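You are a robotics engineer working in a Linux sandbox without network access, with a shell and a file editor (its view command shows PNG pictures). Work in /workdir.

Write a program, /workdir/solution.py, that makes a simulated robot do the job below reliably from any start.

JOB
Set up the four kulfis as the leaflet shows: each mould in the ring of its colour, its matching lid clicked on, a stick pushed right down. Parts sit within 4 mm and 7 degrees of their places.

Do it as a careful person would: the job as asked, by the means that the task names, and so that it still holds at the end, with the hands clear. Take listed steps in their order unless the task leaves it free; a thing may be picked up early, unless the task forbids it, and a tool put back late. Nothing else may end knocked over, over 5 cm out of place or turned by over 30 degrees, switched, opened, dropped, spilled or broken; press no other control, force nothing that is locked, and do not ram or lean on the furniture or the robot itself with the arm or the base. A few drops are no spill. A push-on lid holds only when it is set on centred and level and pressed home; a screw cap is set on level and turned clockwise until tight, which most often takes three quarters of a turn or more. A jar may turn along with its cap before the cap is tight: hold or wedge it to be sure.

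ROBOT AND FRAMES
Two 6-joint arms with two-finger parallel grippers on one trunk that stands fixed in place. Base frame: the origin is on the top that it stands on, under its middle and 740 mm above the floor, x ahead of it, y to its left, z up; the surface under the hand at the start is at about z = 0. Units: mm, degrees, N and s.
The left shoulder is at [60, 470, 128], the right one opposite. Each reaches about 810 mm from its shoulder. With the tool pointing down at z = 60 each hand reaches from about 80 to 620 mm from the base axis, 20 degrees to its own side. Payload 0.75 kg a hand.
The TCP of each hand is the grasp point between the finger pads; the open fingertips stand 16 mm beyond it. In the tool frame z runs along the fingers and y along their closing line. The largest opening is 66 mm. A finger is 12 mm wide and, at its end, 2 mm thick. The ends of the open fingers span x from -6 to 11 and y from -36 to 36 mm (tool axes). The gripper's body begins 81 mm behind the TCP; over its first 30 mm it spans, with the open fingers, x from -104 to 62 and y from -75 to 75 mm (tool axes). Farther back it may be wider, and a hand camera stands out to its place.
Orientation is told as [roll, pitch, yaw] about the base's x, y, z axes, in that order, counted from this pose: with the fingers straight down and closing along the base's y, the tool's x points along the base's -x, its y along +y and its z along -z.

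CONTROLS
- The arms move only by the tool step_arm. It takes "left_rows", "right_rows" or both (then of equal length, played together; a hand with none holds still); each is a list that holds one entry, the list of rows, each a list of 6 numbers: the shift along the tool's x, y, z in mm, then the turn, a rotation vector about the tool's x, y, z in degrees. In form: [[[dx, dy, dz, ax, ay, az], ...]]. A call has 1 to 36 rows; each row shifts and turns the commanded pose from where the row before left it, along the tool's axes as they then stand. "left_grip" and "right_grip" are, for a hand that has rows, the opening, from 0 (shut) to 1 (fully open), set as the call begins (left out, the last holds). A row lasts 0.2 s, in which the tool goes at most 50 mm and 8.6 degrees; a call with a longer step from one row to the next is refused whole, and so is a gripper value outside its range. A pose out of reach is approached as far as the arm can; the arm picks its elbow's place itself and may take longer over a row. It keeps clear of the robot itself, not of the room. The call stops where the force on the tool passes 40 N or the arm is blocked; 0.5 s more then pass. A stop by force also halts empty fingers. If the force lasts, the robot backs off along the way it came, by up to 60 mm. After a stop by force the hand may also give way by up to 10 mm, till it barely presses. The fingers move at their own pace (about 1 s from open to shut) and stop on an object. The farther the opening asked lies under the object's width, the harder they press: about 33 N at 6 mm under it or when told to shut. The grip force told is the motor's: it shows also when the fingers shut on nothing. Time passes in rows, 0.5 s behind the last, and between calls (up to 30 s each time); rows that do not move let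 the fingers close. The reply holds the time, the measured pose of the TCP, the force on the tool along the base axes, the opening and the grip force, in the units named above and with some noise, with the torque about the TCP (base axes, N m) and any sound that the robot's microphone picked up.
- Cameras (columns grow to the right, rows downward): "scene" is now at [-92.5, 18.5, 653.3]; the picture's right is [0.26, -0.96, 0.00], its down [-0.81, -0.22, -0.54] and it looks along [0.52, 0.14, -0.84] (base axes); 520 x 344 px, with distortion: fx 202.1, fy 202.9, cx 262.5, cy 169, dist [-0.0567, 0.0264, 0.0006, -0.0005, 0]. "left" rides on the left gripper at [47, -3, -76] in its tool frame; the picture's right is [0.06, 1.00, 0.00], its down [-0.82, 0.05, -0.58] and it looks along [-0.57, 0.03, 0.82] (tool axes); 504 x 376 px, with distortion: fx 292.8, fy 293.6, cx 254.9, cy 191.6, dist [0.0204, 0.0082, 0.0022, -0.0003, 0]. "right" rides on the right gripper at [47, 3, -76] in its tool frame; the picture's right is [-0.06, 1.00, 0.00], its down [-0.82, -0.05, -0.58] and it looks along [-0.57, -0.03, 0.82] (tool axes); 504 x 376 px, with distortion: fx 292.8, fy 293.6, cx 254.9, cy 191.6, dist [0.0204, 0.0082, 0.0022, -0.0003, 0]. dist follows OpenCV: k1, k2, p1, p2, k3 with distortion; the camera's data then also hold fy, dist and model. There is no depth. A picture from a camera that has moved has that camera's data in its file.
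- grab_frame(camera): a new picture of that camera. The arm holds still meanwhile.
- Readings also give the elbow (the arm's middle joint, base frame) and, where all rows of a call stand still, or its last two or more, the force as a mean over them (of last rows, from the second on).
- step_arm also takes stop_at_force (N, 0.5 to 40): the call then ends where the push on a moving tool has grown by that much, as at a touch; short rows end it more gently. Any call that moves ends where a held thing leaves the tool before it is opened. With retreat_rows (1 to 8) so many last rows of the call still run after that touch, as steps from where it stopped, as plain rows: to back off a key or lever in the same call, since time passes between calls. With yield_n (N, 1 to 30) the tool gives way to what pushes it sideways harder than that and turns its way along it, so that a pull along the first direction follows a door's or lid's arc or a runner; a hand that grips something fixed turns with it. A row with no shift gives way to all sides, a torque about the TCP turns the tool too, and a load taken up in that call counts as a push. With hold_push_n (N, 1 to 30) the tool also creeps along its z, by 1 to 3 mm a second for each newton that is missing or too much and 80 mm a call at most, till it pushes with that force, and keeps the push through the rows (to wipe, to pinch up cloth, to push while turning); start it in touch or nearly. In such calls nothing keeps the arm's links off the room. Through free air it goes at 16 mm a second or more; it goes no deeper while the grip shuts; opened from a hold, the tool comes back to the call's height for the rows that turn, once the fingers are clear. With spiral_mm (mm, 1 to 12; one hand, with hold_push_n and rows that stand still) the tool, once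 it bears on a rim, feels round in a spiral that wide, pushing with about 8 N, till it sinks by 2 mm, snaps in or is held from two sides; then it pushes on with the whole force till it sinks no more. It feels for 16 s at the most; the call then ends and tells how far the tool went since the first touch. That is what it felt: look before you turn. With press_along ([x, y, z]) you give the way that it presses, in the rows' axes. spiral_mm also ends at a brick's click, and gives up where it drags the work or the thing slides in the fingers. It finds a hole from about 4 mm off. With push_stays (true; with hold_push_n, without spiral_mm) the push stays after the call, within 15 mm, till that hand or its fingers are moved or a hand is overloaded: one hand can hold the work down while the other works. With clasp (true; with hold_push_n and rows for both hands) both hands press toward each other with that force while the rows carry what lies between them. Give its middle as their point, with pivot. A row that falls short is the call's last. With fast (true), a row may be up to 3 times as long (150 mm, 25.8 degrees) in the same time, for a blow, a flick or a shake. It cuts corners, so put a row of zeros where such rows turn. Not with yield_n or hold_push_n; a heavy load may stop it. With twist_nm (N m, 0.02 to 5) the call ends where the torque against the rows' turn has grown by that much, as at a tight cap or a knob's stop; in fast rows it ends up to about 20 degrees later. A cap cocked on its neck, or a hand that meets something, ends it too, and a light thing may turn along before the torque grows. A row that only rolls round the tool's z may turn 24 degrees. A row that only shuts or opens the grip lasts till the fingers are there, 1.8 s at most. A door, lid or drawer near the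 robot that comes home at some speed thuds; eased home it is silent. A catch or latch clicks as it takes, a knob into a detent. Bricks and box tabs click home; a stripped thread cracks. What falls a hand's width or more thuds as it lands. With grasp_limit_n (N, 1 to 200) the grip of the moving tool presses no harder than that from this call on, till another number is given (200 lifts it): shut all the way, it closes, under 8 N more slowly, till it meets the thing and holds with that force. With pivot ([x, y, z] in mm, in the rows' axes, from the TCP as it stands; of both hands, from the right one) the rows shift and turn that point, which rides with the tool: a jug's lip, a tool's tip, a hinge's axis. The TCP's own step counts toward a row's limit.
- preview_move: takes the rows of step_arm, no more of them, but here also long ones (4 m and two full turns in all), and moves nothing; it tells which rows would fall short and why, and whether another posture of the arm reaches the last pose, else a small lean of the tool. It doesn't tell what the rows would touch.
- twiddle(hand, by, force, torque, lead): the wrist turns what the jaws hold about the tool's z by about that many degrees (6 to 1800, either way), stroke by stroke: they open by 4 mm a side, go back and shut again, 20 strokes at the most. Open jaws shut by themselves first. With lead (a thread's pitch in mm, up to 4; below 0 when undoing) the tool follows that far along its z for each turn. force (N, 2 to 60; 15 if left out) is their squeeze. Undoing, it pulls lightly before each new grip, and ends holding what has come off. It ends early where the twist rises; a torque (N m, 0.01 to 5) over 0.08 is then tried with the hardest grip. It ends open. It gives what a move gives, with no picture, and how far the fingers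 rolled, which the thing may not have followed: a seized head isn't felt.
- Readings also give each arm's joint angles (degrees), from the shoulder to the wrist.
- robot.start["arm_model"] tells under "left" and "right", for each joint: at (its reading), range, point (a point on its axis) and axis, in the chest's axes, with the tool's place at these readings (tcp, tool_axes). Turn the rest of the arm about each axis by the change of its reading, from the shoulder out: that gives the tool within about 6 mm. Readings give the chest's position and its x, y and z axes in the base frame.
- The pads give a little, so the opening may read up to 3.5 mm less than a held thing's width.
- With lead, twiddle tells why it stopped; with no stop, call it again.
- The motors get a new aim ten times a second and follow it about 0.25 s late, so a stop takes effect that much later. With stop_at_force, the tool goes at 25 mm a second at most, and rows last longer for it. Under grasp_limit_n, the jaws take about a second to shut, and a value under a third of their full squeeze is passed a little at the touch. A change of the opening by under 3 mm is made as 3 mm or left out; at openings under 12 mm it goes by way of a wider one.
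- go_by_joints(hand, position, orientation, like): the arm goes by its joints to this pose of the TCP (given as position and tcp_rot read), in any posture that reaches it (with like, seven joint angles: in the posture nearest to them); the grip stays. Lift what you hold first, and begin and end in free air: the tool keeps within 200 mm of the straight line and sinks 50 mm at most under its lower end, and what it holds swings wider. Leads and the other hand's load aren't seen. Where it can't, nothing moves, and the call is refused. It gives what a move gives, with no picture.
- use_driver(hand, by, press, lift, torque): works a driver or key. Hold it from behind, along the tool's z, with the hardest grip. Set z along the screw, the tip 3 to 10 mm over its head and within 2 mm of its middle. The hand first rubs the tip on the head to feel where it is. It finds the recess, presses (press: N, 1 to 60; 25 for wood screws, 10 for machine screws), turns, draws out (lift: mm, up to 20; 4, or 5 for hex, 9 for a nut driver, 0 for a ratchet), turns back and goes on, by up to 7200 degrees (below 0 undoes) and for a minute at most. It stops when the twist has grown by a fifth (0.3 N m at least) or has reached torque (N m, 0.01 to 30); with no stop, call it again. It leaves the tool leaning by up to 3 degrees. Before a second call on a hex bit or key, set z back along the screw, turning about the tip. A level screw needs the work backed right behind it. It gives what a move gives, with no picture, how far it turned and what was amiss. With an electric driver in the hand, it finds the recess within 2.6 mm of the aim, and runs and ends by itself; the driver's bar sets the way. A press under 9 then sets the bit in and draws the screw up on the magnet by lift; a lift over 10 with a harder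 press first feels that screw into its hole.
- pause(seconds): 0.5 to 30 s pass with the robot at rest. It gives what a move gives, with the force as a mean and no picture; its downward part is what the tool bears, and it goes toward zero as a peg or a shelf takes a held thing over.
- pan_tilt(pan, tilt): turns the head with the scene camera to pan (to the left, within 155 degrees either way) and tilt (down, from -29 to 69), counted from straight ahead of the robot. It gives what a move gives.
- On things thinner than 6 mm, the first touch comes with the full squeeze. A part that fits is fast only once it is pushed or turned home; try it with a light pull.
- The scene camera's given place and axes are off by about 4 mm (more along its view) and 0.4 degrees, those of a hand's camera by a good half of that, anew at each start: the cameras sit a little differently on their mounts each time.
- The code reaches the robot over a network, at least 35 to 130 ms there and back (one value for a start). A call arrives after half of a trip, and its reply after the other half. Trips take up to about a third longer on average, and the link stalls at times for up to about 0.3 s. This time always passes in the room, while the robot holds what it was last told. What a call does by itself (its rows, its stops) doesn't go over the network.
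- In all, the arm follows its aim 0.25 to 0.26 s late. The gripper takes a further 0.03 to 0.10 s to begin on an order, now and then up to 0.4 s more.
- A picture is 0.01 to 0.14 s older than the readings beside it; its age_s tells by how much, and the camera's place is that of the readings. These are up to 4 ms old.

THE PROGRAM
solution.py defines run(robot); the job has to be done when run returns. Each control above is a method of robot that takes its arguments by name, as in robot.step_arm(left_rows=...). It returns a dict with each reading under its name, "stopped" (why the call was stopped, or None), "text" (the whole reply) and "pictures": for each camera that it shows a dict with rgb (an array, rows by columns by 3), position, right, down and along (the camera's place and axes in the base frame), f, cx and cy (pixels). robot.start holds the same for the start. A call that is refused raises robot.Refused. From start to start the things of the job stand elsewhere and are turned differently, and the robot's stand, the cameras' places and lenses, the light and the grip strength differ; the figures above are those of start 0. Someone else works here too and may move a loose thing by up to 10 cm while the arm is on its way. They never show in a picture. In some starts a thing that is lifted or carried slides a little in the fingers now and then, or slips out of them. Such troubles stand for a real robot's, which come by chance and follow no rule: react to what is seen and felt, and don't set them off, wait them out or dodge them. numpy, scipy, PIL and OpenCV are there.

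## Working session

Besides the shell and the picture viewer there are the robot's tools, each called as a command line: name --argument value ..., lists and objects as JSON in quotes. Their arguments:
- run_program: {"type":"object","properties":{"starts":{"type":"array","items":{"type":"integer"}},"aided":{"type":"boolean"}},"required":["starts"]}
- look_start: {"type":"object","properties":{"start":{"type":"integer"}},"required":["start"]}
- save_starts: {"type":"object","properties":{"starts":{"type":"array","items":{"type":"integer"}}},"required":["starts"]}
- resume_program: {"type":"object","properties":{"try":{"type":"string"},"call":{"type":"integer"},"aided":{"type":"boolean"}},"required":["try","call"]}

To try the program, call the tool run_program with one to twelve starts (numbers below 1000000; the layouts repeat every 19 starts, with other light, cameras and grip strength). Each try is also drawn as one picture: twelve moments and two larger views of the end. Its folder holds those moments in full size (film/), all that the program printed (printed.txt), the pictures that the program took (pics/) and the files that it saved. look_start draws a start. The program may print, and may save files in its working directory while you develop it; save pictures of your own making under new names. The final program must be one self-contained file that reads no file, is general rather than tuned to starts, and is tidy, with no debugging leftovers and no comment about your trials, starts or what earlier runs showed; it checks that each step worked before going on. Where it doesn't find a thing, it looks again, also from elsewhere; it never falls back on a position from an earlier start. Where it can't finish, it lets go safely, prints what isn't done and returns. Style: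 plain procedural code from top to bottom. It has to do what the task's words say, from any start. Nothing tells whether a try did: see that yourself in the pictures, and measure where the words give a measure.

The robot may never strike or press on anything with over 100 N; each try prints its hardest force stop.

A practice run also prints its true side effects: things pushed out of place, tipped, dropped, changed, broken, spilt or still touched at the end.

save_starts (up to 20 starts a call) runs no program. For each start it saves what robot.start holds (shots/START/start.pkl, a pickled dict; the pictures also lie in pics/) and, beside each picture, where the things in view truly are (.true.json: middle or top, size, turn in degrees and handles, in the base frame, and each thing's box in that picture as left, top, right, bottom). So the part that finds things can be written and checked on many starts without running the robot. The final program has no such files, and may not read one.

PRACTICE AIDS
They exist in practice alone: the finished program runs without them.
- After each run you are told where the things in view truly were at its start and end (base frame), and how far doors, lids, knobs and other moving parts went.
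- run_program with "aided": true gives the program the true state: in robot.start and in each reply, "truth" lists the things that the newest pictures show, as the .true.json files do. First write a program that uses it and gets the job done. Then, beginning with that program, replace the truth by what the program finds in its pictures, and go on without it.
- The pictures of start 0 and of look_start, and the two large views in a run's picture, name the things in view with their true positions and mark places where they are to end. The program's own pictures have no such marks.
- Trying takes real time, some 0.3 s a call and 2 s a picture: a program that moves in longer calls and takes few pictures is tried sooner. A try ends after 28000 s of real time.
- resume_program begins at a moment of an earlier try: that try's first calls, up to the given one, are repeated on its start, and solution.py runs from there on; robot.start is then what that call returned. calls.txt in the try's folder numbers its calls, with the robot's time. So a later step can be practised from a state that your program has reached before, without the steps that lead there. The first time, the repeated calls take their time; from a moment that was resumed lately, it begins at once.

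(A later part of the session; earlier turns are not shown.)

```bash
cd /workdir && wc -l src/*.py dev/*.py && cat src/p1_base.py src/p2_motion.py
```

```text
   172 src/p1_base.py
   129 src/p2_motion.py
   284 src/p3_vision.py
   131 src/p4_plan.py
    77 src/p5_calibrate.py
    38 dev/base0.py
    43 dev/devlog.py
    46 dev/errmodel.py
    24 dev/fake.py
    36 dev/fing.py
    62 dev/fit_stand0.py
    43 dev/fric.py
    23 dev/jm.py
    31 dev/kin.py
   836 dev/lib.py
    15 dev/mont.py
    30 dev/off.py
    31 dev/t_collect.py
    23 dev/t_creep.py
    34 dev/t_settle.py
    30 dev/vis0.py
  2138 total
"""Set up four kulfis: every mould into its ring, then the lids clicked on, then the sticks pushed down.

Millimetres, degrees, newtons. A part's pose is its foot (middle of its underside) and its up axis.
A hand's pose is the middle between its fingertips and the tool's axes.
"""
import cv2
import numpy as np
from scipy.optimize import least_squares
from scipy.spatial import cKDTree
from scipy.spatial.transform import Rotation

# ---------------------------------------------------------------- the robot

HANDS = ("left", "right")
OTHER = {"left": "right", "right": "left"}
MIRROR = {"left": -1.0, "right": 1.0}
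UPPER_ARM, ELBOW_BEND, FOREARM, WRIST_TO_TCP = 305.94, 11.31, 300.0, 199.7
JOINT_LOW = np.array([-100.0, -75.0, 24.0, -150.0, 18.0, -168.0])
JOINT_HIGH = np.array([120.0, 64.0, 150.0, 150.0, 121.0, 168.0])
TIP_IN_TOOL = np.array([3.5, 0.0, 16.0])
FULL_GAP = 66.0
TOOL_DOWN = np.diag([-1.0, 1.0, -1.0])
UP = np.array([0.0, 0.0, 1.0])
LENS = ("f", "fy", "cx", "cy", "dist")
FINGERTIP_EDGES = np.array([[(4.8, 2.5, -1.0), (9.0, 10.5, -21.0), (-1, 0, 0)],        # from, to, way into the finger
                            [(3.5, 0.0, -0.1), (-3.5, 0.0, 0.2), (0, 1, 0)],
                            [(-5.9, 0.0, -2.5), (-9.0, 0.0, -21.0), (1, 0, 0)]])
SAG = np.array([0.0, 0.155, 0.17, 0.0, 0.4, 0.0])             # degrees a joint gives per N m of its own weight
STICTION = np.array([0.26, 0.2, 0.42, 0.12, 0.15, 0.2])       # degrees a moving joint trails its command
STICTION_PER_NM = np.array([0.0, 0.07, 0.0, 0.0, 0.0, 0.0])

# ---------------------------------------------------------------- the kit

COLOURS = ("yellow", "green", "pink", "brown")                # in their order along the stand
RING_PITCH, RING_OUTER, RING_INNER = 72.0, 29.85, 21.8
STAND_HALF, STAND_TOP, STAND_FLOOR, BOARD_TOP = np.array([150.0, 40.0]), 49.0, 3.0, 9.0
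RAIL_TOP = 33.0
LEAFLET_FOOT, LEAFLET_LEAN = 485.0, 0.7                       # the leaflet stands no nearer than this slope
HEIGHT = {"mould": 80.0, "lid": 21.0, "stick": 115.0}
PIVOT = {"mould": 58.0, "lid": 12.0, "stick": 70.0, "stand": STAND_TOP, "ring": 0.0, "fingers": 0.0}   # best-seen height
SOLIDS = {      # from height, to height, radius below, radius above
    "mould": [(0.0, 65.0, 15.5, 23.0), (65.0, 80.0, 23.0, 23.0)], "lid": [(0.0, 12.0, 27.0, 27.0), (12.0, 21.0, 8.0, 8.0)],
    "stick": [(0.0, 115.0, 3.0, 3.0)], "socket": [(0.0, RAIL_TOP, 19.0, 19.0)],
    "pole": [(0.0, 700.0, 35.0, 35.0)], "base": [(0.0, 40.0, 110.0, 110.0), (40.0, 170.0, 70.0, 70.0)],
}
PROFILES = {    # corners from foot to top: radius, height, whether the next face is coloured, whether the corner shows
    "mould": [(0.0, 0.0, 0, 0), (15.5, 0.0, 0, 1), (21.4, 52.1, 1, 1), (22.9, 65.0, 0, 1), (22.9, 80.0, 0, 0),
              (21.8, 80.0, 0, 0), (21.8, 76.0, 0, 0)],
    "lid": [(0.0, 0.0, 1, 0), (26.4, 0.0, 1, 1), (26.6, 12.5, 1, 1), (8.0, 12.5, 1, 1), (8.0, 21.0, 1, 1),
            (5.3, 21.0, 1, 1), (3.8, 16.5, 0, 0)],
    "stick": [(0.0, 0.0, 1, 0), (1.6, 0.0, 1, 0), (3.0, 3.0, 1, 0), (3.0, 112.0, 1, 0), (1.6, 115.0, 1, 0),
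              (0.0, 115.0, 1, 0)],
}
TINTS = {       # hue, its half width, and the least saturation, in log-ratio colour space
    "yellow": (-77.0, 15.0, 0.36), "green": (-118.0, 25.0, 0.22), "pink": (26.0, 28.0, 0.12),
    "brown": (-36.0, 28.0, 0.15), "wood": (-64.0, 17.0, 0.18),
}

arms = {}       # per hand: command, readings and calibration
world = {}      # the robot, the last reply and all that has been seen


# ---------------------------------------------------------------- geometry

def unit(v):
    v = np.asarray(v, float)
    return v / np.maximum(np.linalg.norm(v, axis=-1, keepdims=True), 1e-9)


def length(v):
    return np.linalg.norm(v, axis=-1)


def angle(a, b):
    return np.degrees(np.arccos(np.clip((unit(a) * unit(b)).sum(-1), -1, 1)))


def turn(vector):
    return Rotation.from_rotvec(vector, degrees=True).as_matrix()


def turn_vector(matrix):
    return Rotation.from_matrix(matrix).as_rotvec(degrees=True)


def about(axis, degrees):
    """Rotation matrices about base axis 0, 1 or 2, for any array of angles."""
    a = np.radians(np.asarray(degrees, float))
    i, j = (axis + 1) % 3, (axis + 2) % 3
    m = np.zeros(a.shape + (3, 3))
    m[..., axis, axis] = 1
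    m[..., i, i] = m[..., j, j] = np.cos(a)
    m[..., j, i], m[..., i, j] = np.sin(a), -np.sin(a)
    return m


def frame_of(axis):
    """Axes whose z is the given direction."""
    z = unit(axis)
    x = unit(np.cross([0.0, 1.0, 0.0], z) if abs(z[2]) > 0.7 else np.cross(UP, z))
    return np.stack([x, np.cross(z, x), z], -1)


def spokes(count):
    a = np.arange(count) * 2 * np.pi / count
    return np.c_[np.cos(a), np.sin(a), np.zeros(count)]


# ---------------------------------------------------------------- kinematics

def shoulder(hand):
    return np.array([60.0, -470.0 * MIRROR[hand], 127.9])


def chain(hand, q):
    """TCP, tool axes, and the point and axis of every joint."""
    s = MIRROR[hand]
    waist = about(2, s * q[..., 0])
    elbow = shoulder(hand) + (waist @ about(1, q[..., 1] + ELBOW_BEND))[..., 2] * UPPER_ARM
    forearm = waist @ about(1, q[..., 1] + q[..., 2])
    wrist = elbow + forearm[..., 2] * FOREARM
    rolled = forearm @ about(2, s * q[..., 3])
    tool = rolled @ about(1, q[..., 4]) @ about(2, s * q[..., 5])
    base = np.broadcast_to(shoulder(hand), wrist.shape)
    points = np.stack([base, base, elbow, wrist, wrist, wrist], -2)
    axes = np.stack([s * waist[..., 2], waist[..., 1], waist[..., 1],
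                     s * forearm[..., 2], rolled[..., 1], s * tool[..., 2]], -2)
    return wrist + tool[..., 2] * WRIST_TO_TCP, tool, points, axes


def solve_joints(hand, tcp, tool):
    """Joint angles for TCP poses, elbow up; NaN where the arm is too short."""
    s = MIRROR[hand]
    w = tcp - tool[..., 2] * WRIST_TO_TCP - shoulder(hand)
    d = length(w)
    with np.errstate(invalid="ignore"):
        lift = np.degrees(np.arccos((UPPER_ARM ** 2 + d * d - FOREARM ** 2) / (2 * UPPER_ARM * d)))
        fold = np.degrees(np.arccos((d * d - UPPER_ARM ** 2 - FOREARM ** 2) / (2 * UPPER_ARM * FOREARM)))
    heading = np.degrees(np.arctan2(w[..., 1], w[..., 0]))
    lean = angle(w, UP) - lift
    m = np.swapaxes(about(2, heading) @ about(1, lean + fold), -1, -2) @ tool
    wrist = np.degrees([s * np.arctan2(m[..., 1, 2], m[..., 0, 2]), np.arccos(np.clip(m[..., 2, 2], -1, 1)),
                        s * np.arctan2(m[..., 2, 1], -m[..., 2, 0])])
    return np.stack([s * heading, lean - ELBOW_BEND, fold + ELBOW_BEND, *wrist], -1)


def hand_pose(hand, q=None):
    """Where the fingertips truly are at these joint readings (default: the present ones)."""
    arm = arms[hand]
    tcp, tool = chain(hand, (arm["q"] if q is None else q) + arm["zero"])[:2]
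    return tcp + tool @ arm["tip"], tool


def joints_for(hand, tip, tool):
    arm = arms[hand]
    return solve_joints(hand, tip - tool @ arm["tip"], tool) - arm["zero"]


def joint_margin(q):
    """Degrees to the nearest limit of the range in use; negative where out of it."""
    return np.nan_to_num(np.minimum(q - JOINT_LOW, JOINT_HIGH - q).min(-1), nan=-99.0)


def weight_torques(hand, q):
    tcp, tool, points, axes = chain(hand, q)
    torques = np.zeros(6)
    for mass, centre, joints in ((0.8, (points[1] + points[2]) / 2, 2), (0.75, (points[2] + points[3]) / 2, 4),
                                 (0.9, points[3] + tool[:, 2] * 70, 6)):
        torques[:joints] -= np.cross(axes, centre - points)[:joints, 2] * mass * 9.81e-3
    return torques


# ---------------------------------------------------------------- motion

def take_readings(reply):
    world["reply"] = reply
    for hand in HANDS:
        tool = Rotation.from_euler("xyz", reply[hand + "_tcp_rot"], degrees=True).as_matrix() @ TOOL_DOWN
        q = solve_joints(hand, np.array(reply[hand + "_position"], float), tool)
        told = np.delete(np.array(reply[hand + "_joint angles"], float), 2)
        arms[hand]["q"] = q if np.abs(q - told).max() < 1.5 else told
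        arms[hand]["gap"] = reply[hand + "_finger_gap"]
        arms[hand]["force"] = np.array(reply.get(hand + "_mean force", reply[hand + "_force"]), float)


def sag(hand, q):
    return -SAG * weight_torques(hand, q)


def stiction(hand, q):
    return STICTION + STICTION_PER_NM * np.abs(weight_torques(hand, q))


def send(hand, commands, **options):
    """Play joint commands as rows. True if the call ran through."""
    arm = arms[hand]
    tcp, tool = chain(hand, np.array([arm["command"], *commands]))[:2]
    back = np.swapaxes(tool[:-1], 1, 2)
    rows = np.c_[(back @ np.diff(tcp, axis=0)[..., None])[..., 0], turn_vector(back @ tool[1:])]
    reply = world["robot"].step_arm(**{hand + "_rows": [rows.tolist()]}, **options)
    take_readings(reply)
    arm["command"] = np.array(commands[-1])
    if reply["stopped"] or any("out of reach" in key for key in reply):
        arm["command"] = arm["q"] + sag(hand, arm["q"])
        arm["bias"] = np.zeros(6)
        return False
    return True


def follow(hand, path, speed=36.0, rest=0):
    """Go through joint poses at up to speed mm a row, leading each joint by its sag and friction."""
    arm = arms[hand]
    began = previous = arm["q"]
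    command, rows = arm["command"], []
    for q in path:
        way = np.clip((q - previous) / 0.08, -1, 1)
        goal = q + sag(hand, q) + arm["bias"] + way * stiction(hand, q)
        tcp, tool = chain(hand, np.linspace(command, goal, 9))[:2]
        turned = length(turn_vector(np.swapaxes(tool[:-1], 1, 2) @ tool[1:])).max()
        count = int(max(length(np.diff(tcp, axis=0)).max() * 8 / speed, turned * 8 / 7.5)) + 1
        rows += list(np.linspace(command, goal, count + 1)[1:])
        began, previous, command = previous, q, goal
    rows += [command] * rest
    for first in range(0, len(rows), 36):
        if not send(hand, rows[first:first + 36]):
            return False
    arm["moved"] = arm["q"] - began
    return True


def learn_bias(hand):
    """After a move in free air: take over what the sag and friction model has missed."""
    arm = arms[hand]
    q, moved = arm["q"], arm["moved"]
    lead, band = arm["command"] - q - sag(hand, q), stiction(hand, q)
    slid = np.abs(moved) > 0.12
    seen = np.where(slid, lead - np.sign(moved) * band, np.clip(arm["bias"], lead - band, lead + band))
    arm["bias"] += 0.6 * (seen - arm["bias"])


def settle(hand, tip, tool, within=0.8, point=np.zeros(3), tries=7):
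    """Bring a point that rides on the hand onto its goal, by the joint readings. Returns what is left."""
    goal = joints_for(hand, tip, tool)
    for attempt in range(tries + 1):
        now, axes = hand_pose(hand)
        left = length(now + axes @ point - tip - tool @ point)
        if attempt == tries or (left < within and length(turn_vector(axes @ tool.T)) < within + 0.5):
            break
        if np.isnan(goal).any() or not follow(hand, [goal], speed=12.0):
            return np.inf
        learn_bias(hand)
    return left


def straight(hand, tip, tool, step=12.0):
    """Joint poses along the straight line from the hand to this pose."""
    now, axes = hand_pose(hand)
    twist = turn_vector(tool @ axes.T)
    count = int(max(length(tip - now) / step, length(twist) / 6)) + 1
    t = np.linspace(0, 1, count + 1)[1:, None]
    return joints_for(hand, now + (tip - now) * t, turn(twist * t) @ axes)


def slide(hand, tip, tool, speed=12.0):
    path = straight(hand, tip, tool, speed * 0.7)
    return not np.isnan(path).any() and follow(hand, path, speed)


def grip(hand, gap, **options):
    arm = arms[hand]
    send(hand, [arm["command"]] * 2, **{hand + "_grip": float(np.clip(gap / FULL_GAP, 0, 1))}, **options)
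    for _ in range(4):
        before = arm["gap"]
        if abs(before - gap) < 1.0:
            break
        send(hand, [arm["command"]])
        if abs(arm["gap"] - before) < 0.3:
            break
    return arm["gap"]


def wake(robot):
    """The first command is the level pose, from which the soft arms have sagged a little."""
    world.clear()
    world.update(robot=robot, white={}, stand=None, calibration=np.zeros(27), parts={})
    for hand in HANDS:
        arms[hand] = dict(zero=np.zeros(6), tip=TIP_IN_TOOL.copy(), bias=np.zeros(6), moved=np.zeros(6), held=None)
    take_readings(robot.start)
    for hand in HANDS:
        arm = arms[hand]
        tcp, tool = chain(hand, arm["q"])[:2]
        picture = robot.start["pictures"][hand]
        axes = np.array([picture["right"], picture["down"], picture["along"]]).T
        arm["mount"] = (tool.T @ (picture["position"] - tcp), turn(turn_vector(tool.T @ axes)))
        arm["given mount"] = arm["mount"]
        arm["lens"] = {key: picture[key] for key in LENS}
        arm["command"] = arm["q"] + sag(hand, arm["q"])
        if length(turn_vector(tool @ TOOL_DOWN)) < 3:
            arm["command"] = solve_joints(hand, tcp + UP * 9, TOOL_DOWN)
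```

```bash
cd /workdir && cat src/p3_vision.py
```

```text
# ---------------------------------------------------------------- pictures

def camera_pose(hand, q):
    arm = arms[hand]
    tcp, tool = chain(hand, q + arm["zero"])[:2]
    return tcp + tool @ arm["mount"][0], tool @ arm["mount"][1]


def project(picture, points):
    """Pixels of base-frame points; what lies behind the lens falls far outside the picture."""
    p = (points - picture["eye"]) @ picture["axes"]
    depth = np.maximum(p[..., 2], 1.0)
    x, y = p[..., 0] / depth, p[..., 1] / depth
    k1, k2, p1, p2 = picture["dist"][:4]
    r = np.minimum(x * x + y * y, 3.0)
    stretch = 1 + r * (k1 + r * k2)
    return np.stack([picture["f"] * (x * stretch + 2 * p1 * x * y + p2 * (r + 2 * x * x)) + picture["cx"],
                     picture["fy"] * (y * stretch + 2 * p2 * x * y + p1 * (r + 2 * y * y)) + picture["cy"]], -1)


def sample(image, pixels):
    """The image between its pixels; zero outside it."""
    flat = pixels.reshape(-1, 2).astype(np.float32)
    block = np.resize(flat, (len(flat) // 1000 + 1, 1000, 2))
    values = cv2.remap(image, block, None, cv2.INTER_LINEAR).reshape((-1,) + image.shape[2:])
    return values[:len(flat)].reshape(pixels.shape[:-1] + image.shape[2:])


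def white_of(rgb):
    """The camera's colour cast, from the brighter half of a picture, which is table and paper."""
    pixels = rgb.reshape(-1, 3) + 2.0
    least = pixels.min(1)
    bright = pixels[(least >= np.percentile(least, 55)) & (pixels.max(1) < 250)]
    return np.exp(np.median(np.log(bright / bright[:, 1:2]), 0)) if len(bright) else np.ones(3)


def tint_maps(rgb, white):
    level = np.log(cv2.GaussianBlur(rgb, (0, 0), 0.6) / white.astype(np.float32) + 6)
    u, v = level[..., 0] - level[..., 1], level[..., 2] - level[..., 1]
    hue, strength = np.degrees(np.arctan2(v, u)), np.hypot(u, v)
    return {name: np.clip((width - np.abs(hue - middle)) / 6, 0, 1) * np.clip(2 * strength / least - 1.5, 0, 1)
            for name, (middle, width, least) in TINTS.items()}


def open_area(picture, hand, shape):
    """1 where the picture is not hidden by the hand's own fingers."""
    area = np.ones(shape, np.float32)
    if hand in HANDS:
        tip, tool = hand_pose(hand, picture["q"])
        for finger in finger_pieces(picture["gap"]):
            points = tip + finger @ tool.T
            ahead = (points - picture["eye"]) @ picture["axes"][:, 2] > 8
            cv2.fillConvexPoly(area, cv2.convexHull(project(picture, points[ahead]).astype(np.int32)), 0)
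    return cv2.erode(area, np.ones((5, 5)), borderValue=0)


def develop(camera, shot):
    picture = {key: shot[key] for key in LENS}
    picture.update(camera=camera, rgb=np.asarray(shot["rgb"], np.float32))
    if camera in HANDS:
        picture.update(q=arms[camera]["q"], gap=arms[camera]["gap"])
        picture["eye"], picture["axes"] = camera_pose(camera, picture["q"])
    else:
        picture["eye"] = np.array(shot["position"], float)
        picture["axes"] = turn(turn_vector(np.array([shot["right"], shot["down"], shot["along"]]).T))
    casts = world["white"].setdefault(camera, [])
    casts.append(white_of(picture["rgb"]))
    picture["tint"] = tint_maps(picture["rgb"], np.median(casts, 0))
    picture["open"] = open_area(picture, camera, picture["rgb"].shape[:2])
    return picture


def take_picture(camera):
    return develop(camera, world["robot"].grab_frame(camera=camera)["pictures"][camera])


# ---------------------------------------------------------------- fitting outlines to pictures

def outline(kind, eye):
    """The edges of a part seen from eye, in its own frame: points, their directions, the way into the part's
    face, and whether that face is coloured against something else."""
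    corners = np.array(PROFILES[kind], float)
    steps = np.diff(corners[:, :2], axis=0)
    normals = unit(steps[:, ::-1] * [1, -1])
    radial = spokes(48)
    around = np.cross(UP, radial)
    edges = []
    for i in range(1, len(corners) - 1):
        points = radial * corners[i, 0] + UP * corners[i, 1]
        facing = [(unit(eye - points) * (radial * normals[j, 0] + UP * normals[j, 1])).sum(1) for j in (i - 1, i)]
        bulges = normals[i - 1] @ steps[i] < 0
        for face, way, mine, other in ((i - 1, -1, *facing), (i, 1, *facing[::-1])):
            painted, other_painted = corners[face, 2], corners[face - way, 2]
            owns_crease = corners[i, 3] and (painted, way) > (other_painted, -way)
            keep = (mine > 0.12) & np.where(other > 0.12, owns_crease, bulges)
            inward = way * unit(radial * steps[face, 0] + UP * steps[face, 1])
            coloured = painted * np.maximum(other <= 0.12, 1 - other_painted) * (corners[i, 0] > 9 or kind == "stick")
            edges.append(np.c_[points, around, inward, coloured][keep][::int(1 + 12 / (corners[i, 0] + 1))])
    for i in np.flatnonzero(steps[:, 1] > 5):
        count = int(steps[i, 1] / 3)
        r, z = (corners[i, :2] + steps[i] * (np.arange(count)[:, None] + 0.5) / count).T
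        cosine = (r[0] - normals[i, 1] / normals[i, 0] * (eye[2] - z[0])) / max(length(eye[:2]), 1e-6)
        for side in (-1, 1) * bool(abs(cosine) < 0.9 and (r[0] > 9 or kind == "stick")):
            out = about(2, np.degrees(np.arctan2(eye[1], eye[0]) + side * np.arccos(cosine)))[:, 0]
            rest = np.r_[unit(out * steps[i, 0] + UP * steps[i, 1]), -out, corners[i, 2]]
            edges.append(np.c_[r[:, None] * out + z[:, None] * UP, np.tile(rest, (count, 1))])
    return np.vstack(edges)


def edges_of(thing, picture):
    """The edges of a part or of the stand's rings in the base frame, as (colour, edges) groups."""
    foot, axes = thing["foot"], thing["axes"]
    if thing["kind"] == "stand":
        radial = spokes(48)
        groups = [(colour, np.c_[ring_offset(colour) + UP * STAND_TOP + radial * r, np.cross(UP, radial),
                                 radial * way, np.ones(48)])
                  for colour in COLOURS for r, way in ((RING_OUTER, -1), (RING_INNER, 1))]
    elif thing["kind"] == "fingers":
        lines = [np.c_[np.linspace(a, b, 12) + [0, picture["gap"] / 2, 0], np.tile(np.r_[unit(b - a), way, 0], (12, 1))]
                 for a, b, way in FINGERTIP_EDGES]
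        groups = [("wood", np.vstack(lines) * np.r_[[1, side, 1] * 3, 1]) for side in (-1, 1)]
    else:
        groups = [(thing["tint"], outline(thing["kind"], (picture["eye"] - foot) @ axes))]
    placed = [(tint, np.c_[foot + e[:, :3] @ axes.T, e[:, 3:6] @ axes.T, e[:, 6:9] @ axes.T, e[:, 9]])
              for tint, e in groups]
    return [(tint, e[e[:, 2] > thing.get("hidden below", -50)]) for tint, e in placed]


def ring_offset(colour):
    return np.array([(COLOURS.index(colour) - 1.5) * RING_PITCH, 0.0, 0.0])


def measure_edges(picture, tint, edges, reach):
    """Look for each edge within reach pixels. For those in view: the point, how its pixel moves across the edge
    as the point moves, how far off the edge was found, and how sure that is (0 if none was found)."""
    pixels = project(picture, edges[:, :3])
    along = unit(project(picture, edges[:, :3] + edges[:, 3:6] * 0.1) - pixels)
    across = along[:, ::-1] * [1, -1]
    across *= -np.sign((across * (project(picture, edges[:, :3] + edges[:, 6:9] * 0.1) - pixels)).sum(1))[:, None]
    shown = np.all([sample(picture["open"], pixels + across * s) > 0.9 for s in (-2, 2)], 0)
    points, painted, pixels, across = edges[shown, :3], edges[shown, 9] > 0, pixels[shown], across[shown]
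    offsets = np.arange(-reach - 3, reach + 3.1, 0.5)
    line = pixels[:, None] + across[:, None] * offsets[:, None]
    rgb, colour = sample(picture["rgb"], line), sample(picture["tint"][tint], line)
    contrast = length(rgb[:, 8:-4] - rgb[:, 4:-8])
    drop = np.maximum(colour[:, :-12], colour[:, 2:-10]) - np.minimum(colour[:, 12:], colour[:, 10:-2])
    free = sample(picture["open"], line[:, 6:-6]) > 0.9
    strength = np.where(painted[:, None], np.clip(drop * 2 - 0.4, 0, 1), 1) * contrast * free
    best = (strength * (1 - 0.5 * (offsets[6:-6] / (reach + 0.5)) ** 2)).argmax(1)
    row = np.arange(len(points))
    window = rgb[row[:, None], best[:, None] + np.arange(2, 11)]
    step = window[:, -1] - window[:, 0]
    share = ((window - window[:, :1]) * step[:, None]).sum(2) / np.maximum((step * step).sum(1), 1)[:, None]
    found = offsets[6 + best] + (0.5 - np.clip(share, 0, 1)).sum(1) * 0.5
    sure = np.clip(strength[row, best] / np.where(painted, 20, 30) - 0.35, 0, 1) * np.where(painted, 1, 0.5)
    slope = np.stack([((project(picture, points + nudge * 0.1) - pixels) * across).sum(1) * 10
                      for nudge in np.eye(3)], 1)
    return points, slope, found, sure, painted


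def fit(thing, pictures, spread, reaches=(9, 6, 4, 2, 2)):
    """The thing moved so that its outline lies on the edges in the pictures. spread tells how far it may shift and
    turn (3 + 3, base axes). The result tells its support (the share of its edges that were found) and covariance."""
    fitted = dict(thing, support=0.0, seen=0, covariance=np.diag(np.square(spread)))
    prior = np.diag(1 / np.square(spread))
    middle = UP * PIVOT[thing["kind"]]
    for reach in reaches:
        found = [measure_edges(picture, tint, edges, reach)
                 for picture in pictures for tint, edges in edges_of(fitted, picture)]
        points, slope, off, sure, painted = (np.concatenate(column) for column in zip(*found))
        if (sure > 0).sum() < 12:
            return dict(thing, support=0.0, seen=len(sure), covariance=np.diag(np.square(spread)))
        centre = fitted["foot"] + fitted["axes"] @ middle
        slope = np.c_[slope, np.radians(np.cross(points - centre, slope))]
        gone = np.r_[centre - thing["foot"] - thing["axes"] @ middle, turn_vector(fitted["axes"] @ thing["axes"].T)]
        change = np.zeros(6)
        for scale in np.geomspace(max(reach / 2.5, 0.6), max(reach / 8, 0.35), 5):
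            weight = sure / (1 + ((off - slope @ change) / scale) ** 2) / (scale + 0.3) ** 2
            information = slope.T @ (slope * weight[:, None]) + prior
            change = np.linalg.solve(information, slope.T @ (weight * off) - prior @ gone)
        axes = turn(change[3:]) @ fitted["axes"]
        on_edge = (sure > 0.1) & (np.abs(off - slope @ change) < 1.0)
        fitted.update(foot=centre + change[:3] - axes @ middle, axes=axes, seen=len(sure),
                      covariance=np.linalg.inv(information), support=np.average(on_edge, weights=0.5 + 0.5 * painted))
    return fitted


# ---------------------------------------------------------------- searching pictures

def pattern(kind):
    """Sample points on and around a part: place, outward normal (zero: always counts), +1 coloured or -1 not."""
    def band(radius, height, sign, normal_up=None, count=12):
        radial = spokes(count)
        normal = radial if normal_up is None else np.tile(UP * normal_up, (count, 1))
        return np.c_[radial * radius + UP * height, normal, np.full(count, sign)]

    if kind == "mould":
        return np.vstack([band(20.6, 58, 1, count=20), band(10, 78, 1, 1, 3), band(18.5, 40, -1), band(22.5, 74, -1),
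                          band(31, 62, -1, 0, 6)])
    if kind == "lid":
        return np.vstack([band(22, 12, 1, 0), band(13, 12, 1, 0, 6), band(35, 8, -1, 0, 16)])
    if kind == "ring":
        return np.vstack([band(26, 0, 1, 0), band(35, 0, -1, 0, 6), band(13, 0, -1, 0, 3)])
    heights = np.linspace(32, 111, 7)
    return np.vstack([band(0, z, 1, 0, 1) for z in heights] + [band(8, z, -1, 0, 5) for z in heights[::3]]
                     + [band(0, z, -1, 0, 1) for z in (122, 125, 128, 132)])


def match(picture, tint, samples, feet, axes):
    """For each pose, how well a colour pattern agrees with the picture (1 at best)."""
    points = feet[:, None] + samples[:, :3] @ np.swapaxes(axes, -1, -2)
    normals = samples[:, 3:6] @ np.swapaxes(axes, -1, -2)
    facing = ((picture["eye"] - points) * normals).sum(-1) >= 0.2 * length(picture["eye"] - feet)[:, None] * length(normals)
    pixels = project(picture, points)
    counts = facing * sample(picture["open"], pixels)
    colour = sample(picture["tint"][tint], pixels) * counts
    on, off = samples[:, 6] > 0, samples[:, 6] < 0
    enough = np.maximum(counts[:, on].sum(1), 0.7 * facing[:, on].sum(1) + 0.5)
    return colour[:, on].sum(1) / enough - colour[:, off].sum(1) / (counts[:, off].sum(1) + 0.5)


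def table_cells(picture, tint, height, spacing, around):
    """Places on a level grid over the table that have this colour within around mm of them in the picture."""
    x, y = np.meshgrid(np.arange(70, 580, spacing), np.arange(-640, 740, spacing))
    cells = np.c_[x.ravel(), y.ravel(), np.full(x.size, height)]
    colour = (picture["tint"][tint] * picture["open"] > 0.4).astype(np.uint8)
    apart = cv2.distanceTransform(1 - colour, cv2.DIST_L2, 3)
    pixels = project(picture, cells)
    near = sample(apart, pixels) * length(cells - picture["eye"]) / picture["f"] < around
    return cells[near & (sample(np.ones_like(apart), pixels) > 0.9)]


def best_apart(candidates, count, apart):
    """The best-scoring candidates that lie at least apart mm from each other."""
    kept = []
    for candidate in sorted(candidates, key=lambda c: -c["score"]):
        if len(kept) < count and all(length(middle_of(candidate) - middle_of(k)) > apart for k in kept):
            kept.append(candidate)
    return kept


def middle_of(thing):
    return thing["foot"] + thing["axes"][:, 2] * PIVOT[thing["kind"]]


def search_stand(picture):
    """The stand pose whose four rings agree best with the picture."""
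    best = dict(kind="stand", score=0.0)
    rings, level, yaws = pattern("ring"), np.eye(3), about(2, np.arange(0, 360, 2.0))
    for colour in COLOURS[:3]:
        cells = table_cells(picture, colour, STAND_TOP, 3, RING_OUTER)
        scores = match(picture, colour, rings, cells, level)
        found = [dict(kind="ring", foot=cells[i], axes=level, score=scores[i]) for i in np.argsort(-scores)[:300]]
        for ring in best_apart(found, 4, 15):
            middles = ring["foot"] - yaws @ ring_offset(colour)
            total = np.mean([match(picture, c, rings, middles + yaws @ ring_offset(c), level) for c in COLOURS], 0)
            if total.max() > best["score"]:
                best.update(score=total.max(), foot=middles[total.argmax()] * [1, 1, 0], axes=yaws[total.argmax()])
    return best


def resting_poses(kind):
    """The ways a loose part can rest, as (height of its middle, axes)."""
    upright = [(floor + PIVOT[kind], np.eye(3)) for floor in (0.0, BOARD_TOP)]
    if kind == "lid":
        return upright[1:]
    slope, rest, step = (84.0, 20.7, 15) if kind == "mould" else (90.0, 3.0, 6)
    lying = [(floor + rest, about(2, yaw) @ about(1, slope)) for floor in (0.0, BOARD_TOP)
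             for yaw in range(0, 360 if kind == "mould" else 180, step)]
    return upright + lying


def search(picture, kind, tint, count=3, poses=None):
    """The likeliest poses of a loose part in the picture."""
    samples, found, cells = pattern(kind), [], {}
    spacing, around = (2.0, 1.5) if kind == "stick" else (4.0, 5.0)
    for height, axes in poses or resting_poses(kind):
        if height not in cells:
            cells[height] = table_cells(picture, tint, height, spacing, around)
        feet = cells[height] - axes[:, 2] * PIVOT[kind]
        scores = match(picture, tint, samples, feet, axes)
        found += [dict(kind=kind, tint=tint, foot=feet[i], axes=axes, score=scores[i])
                  for i in np.argsort(-scores)[:60] if scores[i] > 0.1]
    return best_apart(found, count, 25)
```

```bash
cd /workdir && cat src/p4_plan.py src/p5_calibrate.py dev/devlog.py dev/build.sh dev/off.py
```

```text
# ---------------------------------------------------------------- room to move

def block(near, far, spacing):
    """Points on a tapered box, given by its two ends as (z, least x, most x, least y, most y)."""
    near, far = np.array(near, float), np.array(far, float)
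    points = []
    for z, x0, x1, y0, y1 in np.linspace(near, far, int(abs(far[0] - near[0]) / spacing) + 2):
        x, y = np.meshgrid(np.linspace(x0, x1, int((x1 - x0) / spacing) + 2),
                           np.linspace(y0, y1, int((y1 - y0) / spacing) + 2))
        keep = np.isin(x, (x0, x1)) | np.isin(y, (y0, y1)) | (z in (near[0], far[0]))
        points.append(np.c_[x[keep], y[keep], np.full(keep.sum(), z)])
    return np.vstack(points)


FINGER = [block((0, -6, 6, 0, 2), (-60, -16, 17, 0, 26), 8.0), block((-60, -18, 20, 1, 28), (-97, -24, 28, 2, 42), 14.0)]
BODY = np.vstack([block((-100, -104, 56, -40, 40), (-130, -104, 56, -40, 40), 18.0),
                  block((-105, -35, 30, -100, 100), (-135, -35, 30, -100, 100), 18.0),
                  block((-130, -45, 45, -45, 45), (-250, -45, 45, -45, 45), 30.0)])


def finger_pieces(gap):
    return [(piece + [0, gap / 2, 0]) * [1, side, 1] for piece in FINGER for side in (-1, 1)]


def part_points(kind):
    return np.vstack([spokes(12) * np.interp(z, (z0, z1), (r0, r1)) + UP * z for z0, z1, r0, r1 in SOLIDS[kind]
                      for z in np.linspace(z0, z1, int((z1 - z0) / 12) + 2)])


def hand_points(gap, held=None):
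    """The hand, and what it holds, as points in the hand's frame."""
    pieces = finger_pieces(gap) + [BODY]
    if held:
        pieces.append(held["foot"] + part_points(held["kind"]) @ held["axes"].T)
    return np.vstack(pieces)


def arm_points(hand, q, points):
    """The given hand points and the forearm's underside and flanks in the base frame, for any array of joint poses."""
    tcp, tool, joints, axes = chain(hand, q + arms[hand]["zero"])
    placed = tcp[..., None, :] + (points + arms[hand]["tip"]) @ np.swapaxes(tool, -1, -2)
    along = joints[..., 2:3, :] + (joints[..., 3:4, :] - joints[..., 2:3, :]) * np.linspace(0, 1, 7)[:, None]
    flank = axes[..., 2:3, :] * 40
    return np.concatenate([placed, along - UP * 45, along + flank, along - flank], -2)


def distance_to(thing, points):
    """How far points lie outside a thing; a little less than the truth near its corners."""
    p = (points - thing["foot"]) @ thing["axes"]
    z = p[..., 2]
    if thing["kind"] == "stand":
        return np.maximum((np.abs(p[..., :2]) - STAND_HALF).max(-1), z - STAND_TOP)
    radius = np.hypot(p[..., 0], p[..., 1])
    return np.min([np.maximum(radius - np.interp(z, (z0, z1), (r0, r1)), np.maximum(z0 - z, z - z1))
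                   for z0, z1, r0, r1 in SOLIDS[thing["kind"]]], 0) - thing.get("slack", 0.0)


def obstacles(without=()):
    fixed = [dict(kind="pole", foot=np.array([20.0, 0.0, 0.0]), axes=np.eye(3))]
    fixed += [dict(kind="base", foot=shoulder(hand) * [1, 1, 0], axes=np.eye(3)) for hand in HANDS]
    known = [part for name, part in world["parts"].items() if name not in without]
    return fixed + known + ([world["stand"]] if world["stand"] and "stand" not in without else [])


def clearance(hand, q, points, without=(), floor=BOARD_TOP, other=None):
    """For each joint pose, the least room (up to 60 mm) between the arm and the table, the leaflet, the known things
    and the other arm, which stands at the joint pose other or where it is."""
    cloud = arm_points(hand, q, points).astype(np.float32)
    room = np.minimum(cloud[..., 2] - floor, (LEAFLET_FOOT + LEAFLET_LEAN * cloud[..., 2] - cloud[..., 0]) / 1.2)
    low, high = cloud.reshape(-1, 3).min(0) - 60, cloud.reshape(-1, 3).max(0) + 60
    for thing in obstacles(without):
        near = np.ones(room.shape, bool) if thing["kind"] in ("pole", "base") else cloud[..., 2] < 190
        if (np.abs(thing["foot"] - (low + high) / 2) < (high - low) / 2 + 160)[:2].all():
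            room[near] = np.minimum(room[near], distance_to(thing, cloud[near]))
    partner = arms[OTHER[hand]]
    theirs = arm_points(OTHER[hand], partner["q"] if other is None else other, hand_points(partner["gap"], partner["held"]))
    near = ((cloud > theirs.min(0) - 85) & (cloud < theirs.max(0) + 85)).all(-1)
    if near.any():
        room[near] = np.minimum(room[near], cKDTree(theirs).query(cloud[near], distance_upper_bound=85)[0] - 25)
    return np.minimum(room.min(-1), 60.0)


def strain(q):
    """A cost for awkward joint poses: near a limit, near full stretch or much twisted."""
    return (np.maximum(14 - joint_margin(q), 0) / 7) ** 2 + (q[..., 3] / 70) ** 2 + (q[..., 5] / 130) ** 2


def lifted(hand, q, points, height):
    """The joint pose swung up about the shoulder till the hand and its load are this high."""
    poses = q - np.outer(np.arange(0, 50, 1.5), [0, 1, 0, 0, 0, 0])
    poses = poses[:max((poses[:, 1] > JOINT_LOW[1]).sum(), 1)]
    high = arm_points(hand, poses, points)[..., 2].min(-1) >= height
    return poses[high.argmax() if high.any() else -1]


def travel(hand, goal, rest=1):
    """Go to a joint pose through free air: up, across over everything that could stand there, and down."""
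    arm = arms[hand]
    if np.isnan(goal).any():
        return False
    start, points = arm["q"], hand_points(arm["gap"], arm["held"])
    needed = min(18.0, clearance(hand, np.array([start, goal]), points).min() - 3)
    short = length(arm_points(hand, start, points) - arm_points(hand, goal, points))[:200].max() < 70
    for height in (0,) * int(short) + (105, 140, 180, 230, 290):
        over = [lifted(hand, q, points, height) for q in (start, goal)]
        legs = [np.linspace(a, b, int(np.abs(b - a).max() / 2) + 2) for a, b in zip([start, *over], [*over, goal])]
        lowest = arm_points(hand, legs[1], points)[..., 2].min()
        if clearance(hand, np.vstack(legs), points).min() >= needed and lowest > min(height - 12, 100):
            path = [q for q, before in zip([*over, goal], [start, *over]) if np.abs(q - before).max() > 0.01]
            return not path or follow(hand, path, 36.0 if arm["held"] else 46.0, rest)
    return False


def park(hand):
    return travel(hand, joints_for(hand, np.array([270.0, -470.0 * MIRROR[hand], 330.0]), TOOL_DOWN), rest=0)


def view_poses(hand, target, distances, slants, row=110.0, rolls=(0,), turns=range(-180, 180, 20)):
    """Reachable joint poses from which the hand's camera sees the target in this picture row, slanted from straight
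    down by one of slants; and the direction of sight from each."""
    arm = arms[hand]
    grid = [g.ravel() for g in np.meshgrid(distances, slants, rolls, turns)]
    heading = np.degrees(np.arctan2(*(target - shoulder(hand))[1::-1]))
    ray = arm["mount"][1] @ unit([0.0, (row - arm["lens"]["cy"]) / arm["lens"]["fy"], 1.0])
    ahead = np.degrees(np.arctan2(-ray[0], ray[2]))
    tool = (about(2, heading + grid[3]) @ about(1, -grid[1]) @ about(2, grid[2]) @ about(1, ahead) @ TOOL_DOWN)
    sight = tool @ ray
    tcp = target - sight * grid[0][:, None] - tool @ arm["mount"][0]
    q = solve_joints(hand, tcp, tool) - arm["zero"]
    reachable = joint_margin(q) > 2
    return q[reachable], sight[reachable]
# ---------------------------------------------------------------- calibration

def solve_calibration(views):
    """From pictures of the stand: its pose, and each arm's joint zeros and camera mount."""
    given = world["stand"]

    def apply(x):
        for hand, part in zip(HANDS, x[3:].reshape(2, 12)):
            place, axes = arms[hand]["given mount"]
            arms[hand].update(zero=part[:6], mount=(place + part[6:9], turn(part[9:]) @ axes))
        return dict(given, foot=given["foot"] + [x[0], x[1], 0], axes=about(2, x[2]) @ given["axes"])

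    def misfit(x):
        stand = apply(x)
        errors = [x[:3] / 20, x[3:] / np.tile([1, 1, 1, 3, 3, 3, 2.5, 2.5, 2.5, 0.3, 0.3, 0.3], 2)]
        for hand, q, middle, axes, scale in views:
            eye, camera = camera_pose(hand, q)
            errors.append(scale @ np.r_[eye + camera @ middle - middle_of(stand),
                                        turn_vector(camera @ axes @ stand["axes"].T)])
        return np.concatenate(errors)

    solution = least_squares(misfit, world["calibration"] * (np.arange(27) > 2), loss="soft_l1", x_scale="jac", ftol=1e-4)
    world.update(stand=apply(solution.x), calibration=solution.x)
    return solution


def stand_view(picture):
    """The stand as one picture shows it, relative to the camera; None if it is not plainly there."""
    found = search_stand(picture)
    if found["score"] < 0.3:
        return None
    found = fit(found, [picture], [15, 15, 15, 4, 4, 4], (12, 9, 6, 4, 2, 2))
    if found["support"] < 0.7 or found["seen"] < 170:
        return None
    noise = found["covariance"] + np.diag([0.4, 0.4, 0.4, 0.1, 0.1, 0.1]) ** 2
    return (picture["camera"], picture["q"], (middle_of(found) - picture["eye"]) @ picture["axes"],
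            picture["axes"].T @ found["axes"], np.linalg.inv(np.linalg.cholesky(noise)))


def find_fingertips(hand, pictures):
    """Where the fingertips are in the tool's frame, from the brightest that each pixel has been."""
    arm = arms[hand]
    rgb = np.max([picture["rgb"] for picture in pictures], 0)
    picture = dict(pictures[-1], rgb=rgb, open=np.ones(rgb.shape[:2], np.float32), eye=arm["mount"][0], axes=arm["mount"][1])
    guess = dict(kind="fingers", foot=TIP_IN_TOOL + arm["mount"][0] - arm["given mount"][0], axes=np.eye(3))
    found = fit(guess, [picture], [2, 2, 2, 0.1, 0.1, 0.1], (14, 10, 6, 3, 2))
    arm["tip"] = found["foot"] if found["support"] > 0.6 else guess["foot"]
    return found


def calibrate():
    """Look at the stand from unlike postures with each hand. True if both arms got enough good views."""
    views, pictures = [], {hand: [] for hand in HANDS}
    for hand in HANDS:
        stand = world["stand"]
        q = np.vstack([view_poses(hand, middle_of(stand) + stand["axes"][:, 0] * along, (210, 280), (10, 30, 50), 120,
                                  range(-90, 91, 30), range(-80, 81, 20))[0] for along in (-40, 40)])
        q = q[(strain(q) < 2.5)]
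        q = q[clearance(hand, q, hand_points(FULL_GAP)[::3], floor=100.0) > 25]
        weighted = q * [2.0, 1.0, 1.0, 1.0, 1.0, 0.6]
        order = [np.argmin(length(weighted - weighted.mean(0)))]
        while len(order) < min(14, len(q)):
            order.append(np.min([length(weighted - weighted[i]) for i in order], 0).argmax())
        while order and len(pictures[hand]) < 7:
            nearest = min(order[:7 - len(pictures[hand])], key=lambda i: np.abs(q[i] - arms[hand]["q"]).max())
            order.remove(nearest)
            if travel(hand, q[nearest], rest=2):
                picture = take_picture(hand)
                view = stand_view(picture)
                if view:
                    views.append(view)
                    pictures[hand].append(picture)
        park(hand)
        if len(pictures[hand]) < 4:
            return False
    world["debug"] = solve_calibration(views), views, [find_fingertips(hand, pictures[hand]) for hand in HANDS]
    return True



import pickle, time, builtins
LOGFILE = open('log.txt', 'w') if __name__ != 'lib' else None
def note(*a): builtins.print(*a, file=LOGFILE, flush=True)
np.set_printoptions(precision=2, suppress=True, linewidth=190)
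LOG = []
SNAPS = []
def spy(robot):
    class Spy:
        Refused = robot.Refused
        start = robot.start
        def __getattr__(self, name):
            f = getattr(robot, name)
            def call(**kw):
                r = f(**kw)
                extra = {k: v for k, v in r.items() if k not in robot.start and 'allow' not in k and 'mean force' not in k and k not in ('taken', 'stops so far', 'truth')}
                if r.get('stopped') or extra: note('   !! #%d' % len(LOG), name, r.get('stopped'), extra)
                if 'truth' in r: world['truth'] = r['truth']
                LOG.append(dict(call=name, kw=kw, r={k: v for k, v in r.items() if k != 'text'}, parts=dict(world['parts']), stand=world['stand'],
                                arms={h: {k: (v.copy() if hasattr(v, 'copy') else v) for k, v in arms[h].items()} for h in arms}))
                return r
            return call
    LOG.append(dict(call='start', r=robot.start))
    return Spy()
def dump():
    pickle.dump(LOG, open('log.pkl', 'wb'))
def say(*a):
    note('#%d t%.0f' % (len(LOG) - 1, world['reply']['time']), *a)
def thing(name):
    return [t for t in world['robot'].start['truth'] if t['name'] == name][0]
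NAMES = dict(mango='yellow', pistachio='green', rose='pink', chocolate='brown')
def true_parts(truth):
    out = {}; n = 0
    for t in truth:
        w = t['name'].split()
        if w[-1] not in ('mould', 'lid', 'stick'): continue
        kind = w[-1]; tint = NAMES.get(w[0], w[0]) if kind != 'stick' else 'wood'
        axes = about(2, t['yaw']) @ about(1, t['tilt'])
        name = (kind, tint) if kind != 'stick' else (kind, n); n += kind == 'stick'
        out[name] = dict(kind=kind, tint=tint, axes=axes, foot=np.array(t['centre']) - axes[:, 2] * HEIGHT[kind] / 2, t=t)
    return out
#!/bin/bash
cd /workdir
if [ -n "$1" ]; then cat $(ls src/p*.py | grep -v p9_) dev/devlog.py "$@" > solution.py; else cat src/p*.py > solution.py; fi
cat src/p*.py dev/devlog.py > dev/lib.py
python3 -m py_compile solution.py
import sys; sys.path.insert(0,'/workdir/dev')
from lib import *; import lib
from mont import mont
import glob
class Rb: pass
def load(run):
    L=pickle.load(open(glob.glob(f'/workdir/runs/{run}*/log.pkl')[0] if '/' not in run else run,'rb')); r=Rb(); r.start=L[0]['r']; wake(r); return L
def pic(L,i,cal=None):
    """picture of call i, with the calibration of call cal (default: as it was)"""
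    e=L[i]; c=e['kw']['camera']
    for h in HANDS:
        arms[h].update(e['arms'][h])
        if cal is not None: arms[h].update({k:L[cal]['arms'][h][k] for k in ('zero','mount','tip')})
    world['parts']=dict(e['parts']); world['stand']=e['stand']
    if not world['white'].get(c):
        world['white'][c]=[white_of(x['r']['pictures'][c]['rgb'].astype(np.float32)) for x in L[1:] if x['call']=='grab_frame' and x['kw']['camera']==c][:8]
    p=develop(c,e['r']['pictures'][c]); p['truth']=true_parts(e['r'].get('truth',[])); p['i']=i; return p
def frames(L,cam=None): return [i for i,e in enumerate(L) if e['call']=='grab_frame' and cam in (None,e['kw']['camera'])]
def draw(p,things,scale=2,crop=None,dots=True):
    im=cv2.resize(np.clip((p['rgb']/255)**0.8*255,0,255).astype(np.uint8)[...,::-1],None,fx=scale,fy=scale,interpolation=cv2.INTER_CUBIC)
    for t in things if dots else ():
        for tint,e in edges_of(t,p):
            for u,k in zip(project(p,e[:,:3]),e[:,9]):
                if abs(u).max()<2000: cv2.circle(im,tuple(np.round((u+0.5)*scale-0.5).astype(int)),1 if scale>1.4 else 0,(0,0,255) if k else (255,80,0),-1)
    if crop:
        u=(project(p,things[0]['foot']+things[0]['axes'][:,2]*HEIGHT[things[0]['kind']]/2)*scale).astype(int); h=int(crop*scale)
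        u=np.clip(u,0,[im.shape[1],im.shape[0]])
        im=cv2.copyMakeBorder(im,h,h,h,h,0)[u[1]:u[1]+2*h,u[0]:u[0]+2*h]
    im=im[::-1,::-1].copy(); cv2.putText(im,str(p.get('i','')),(3,14),0,0.5,(0,255,255),1); return im
def tilt(t): return angle(t['axes'][:,2],UP)
```

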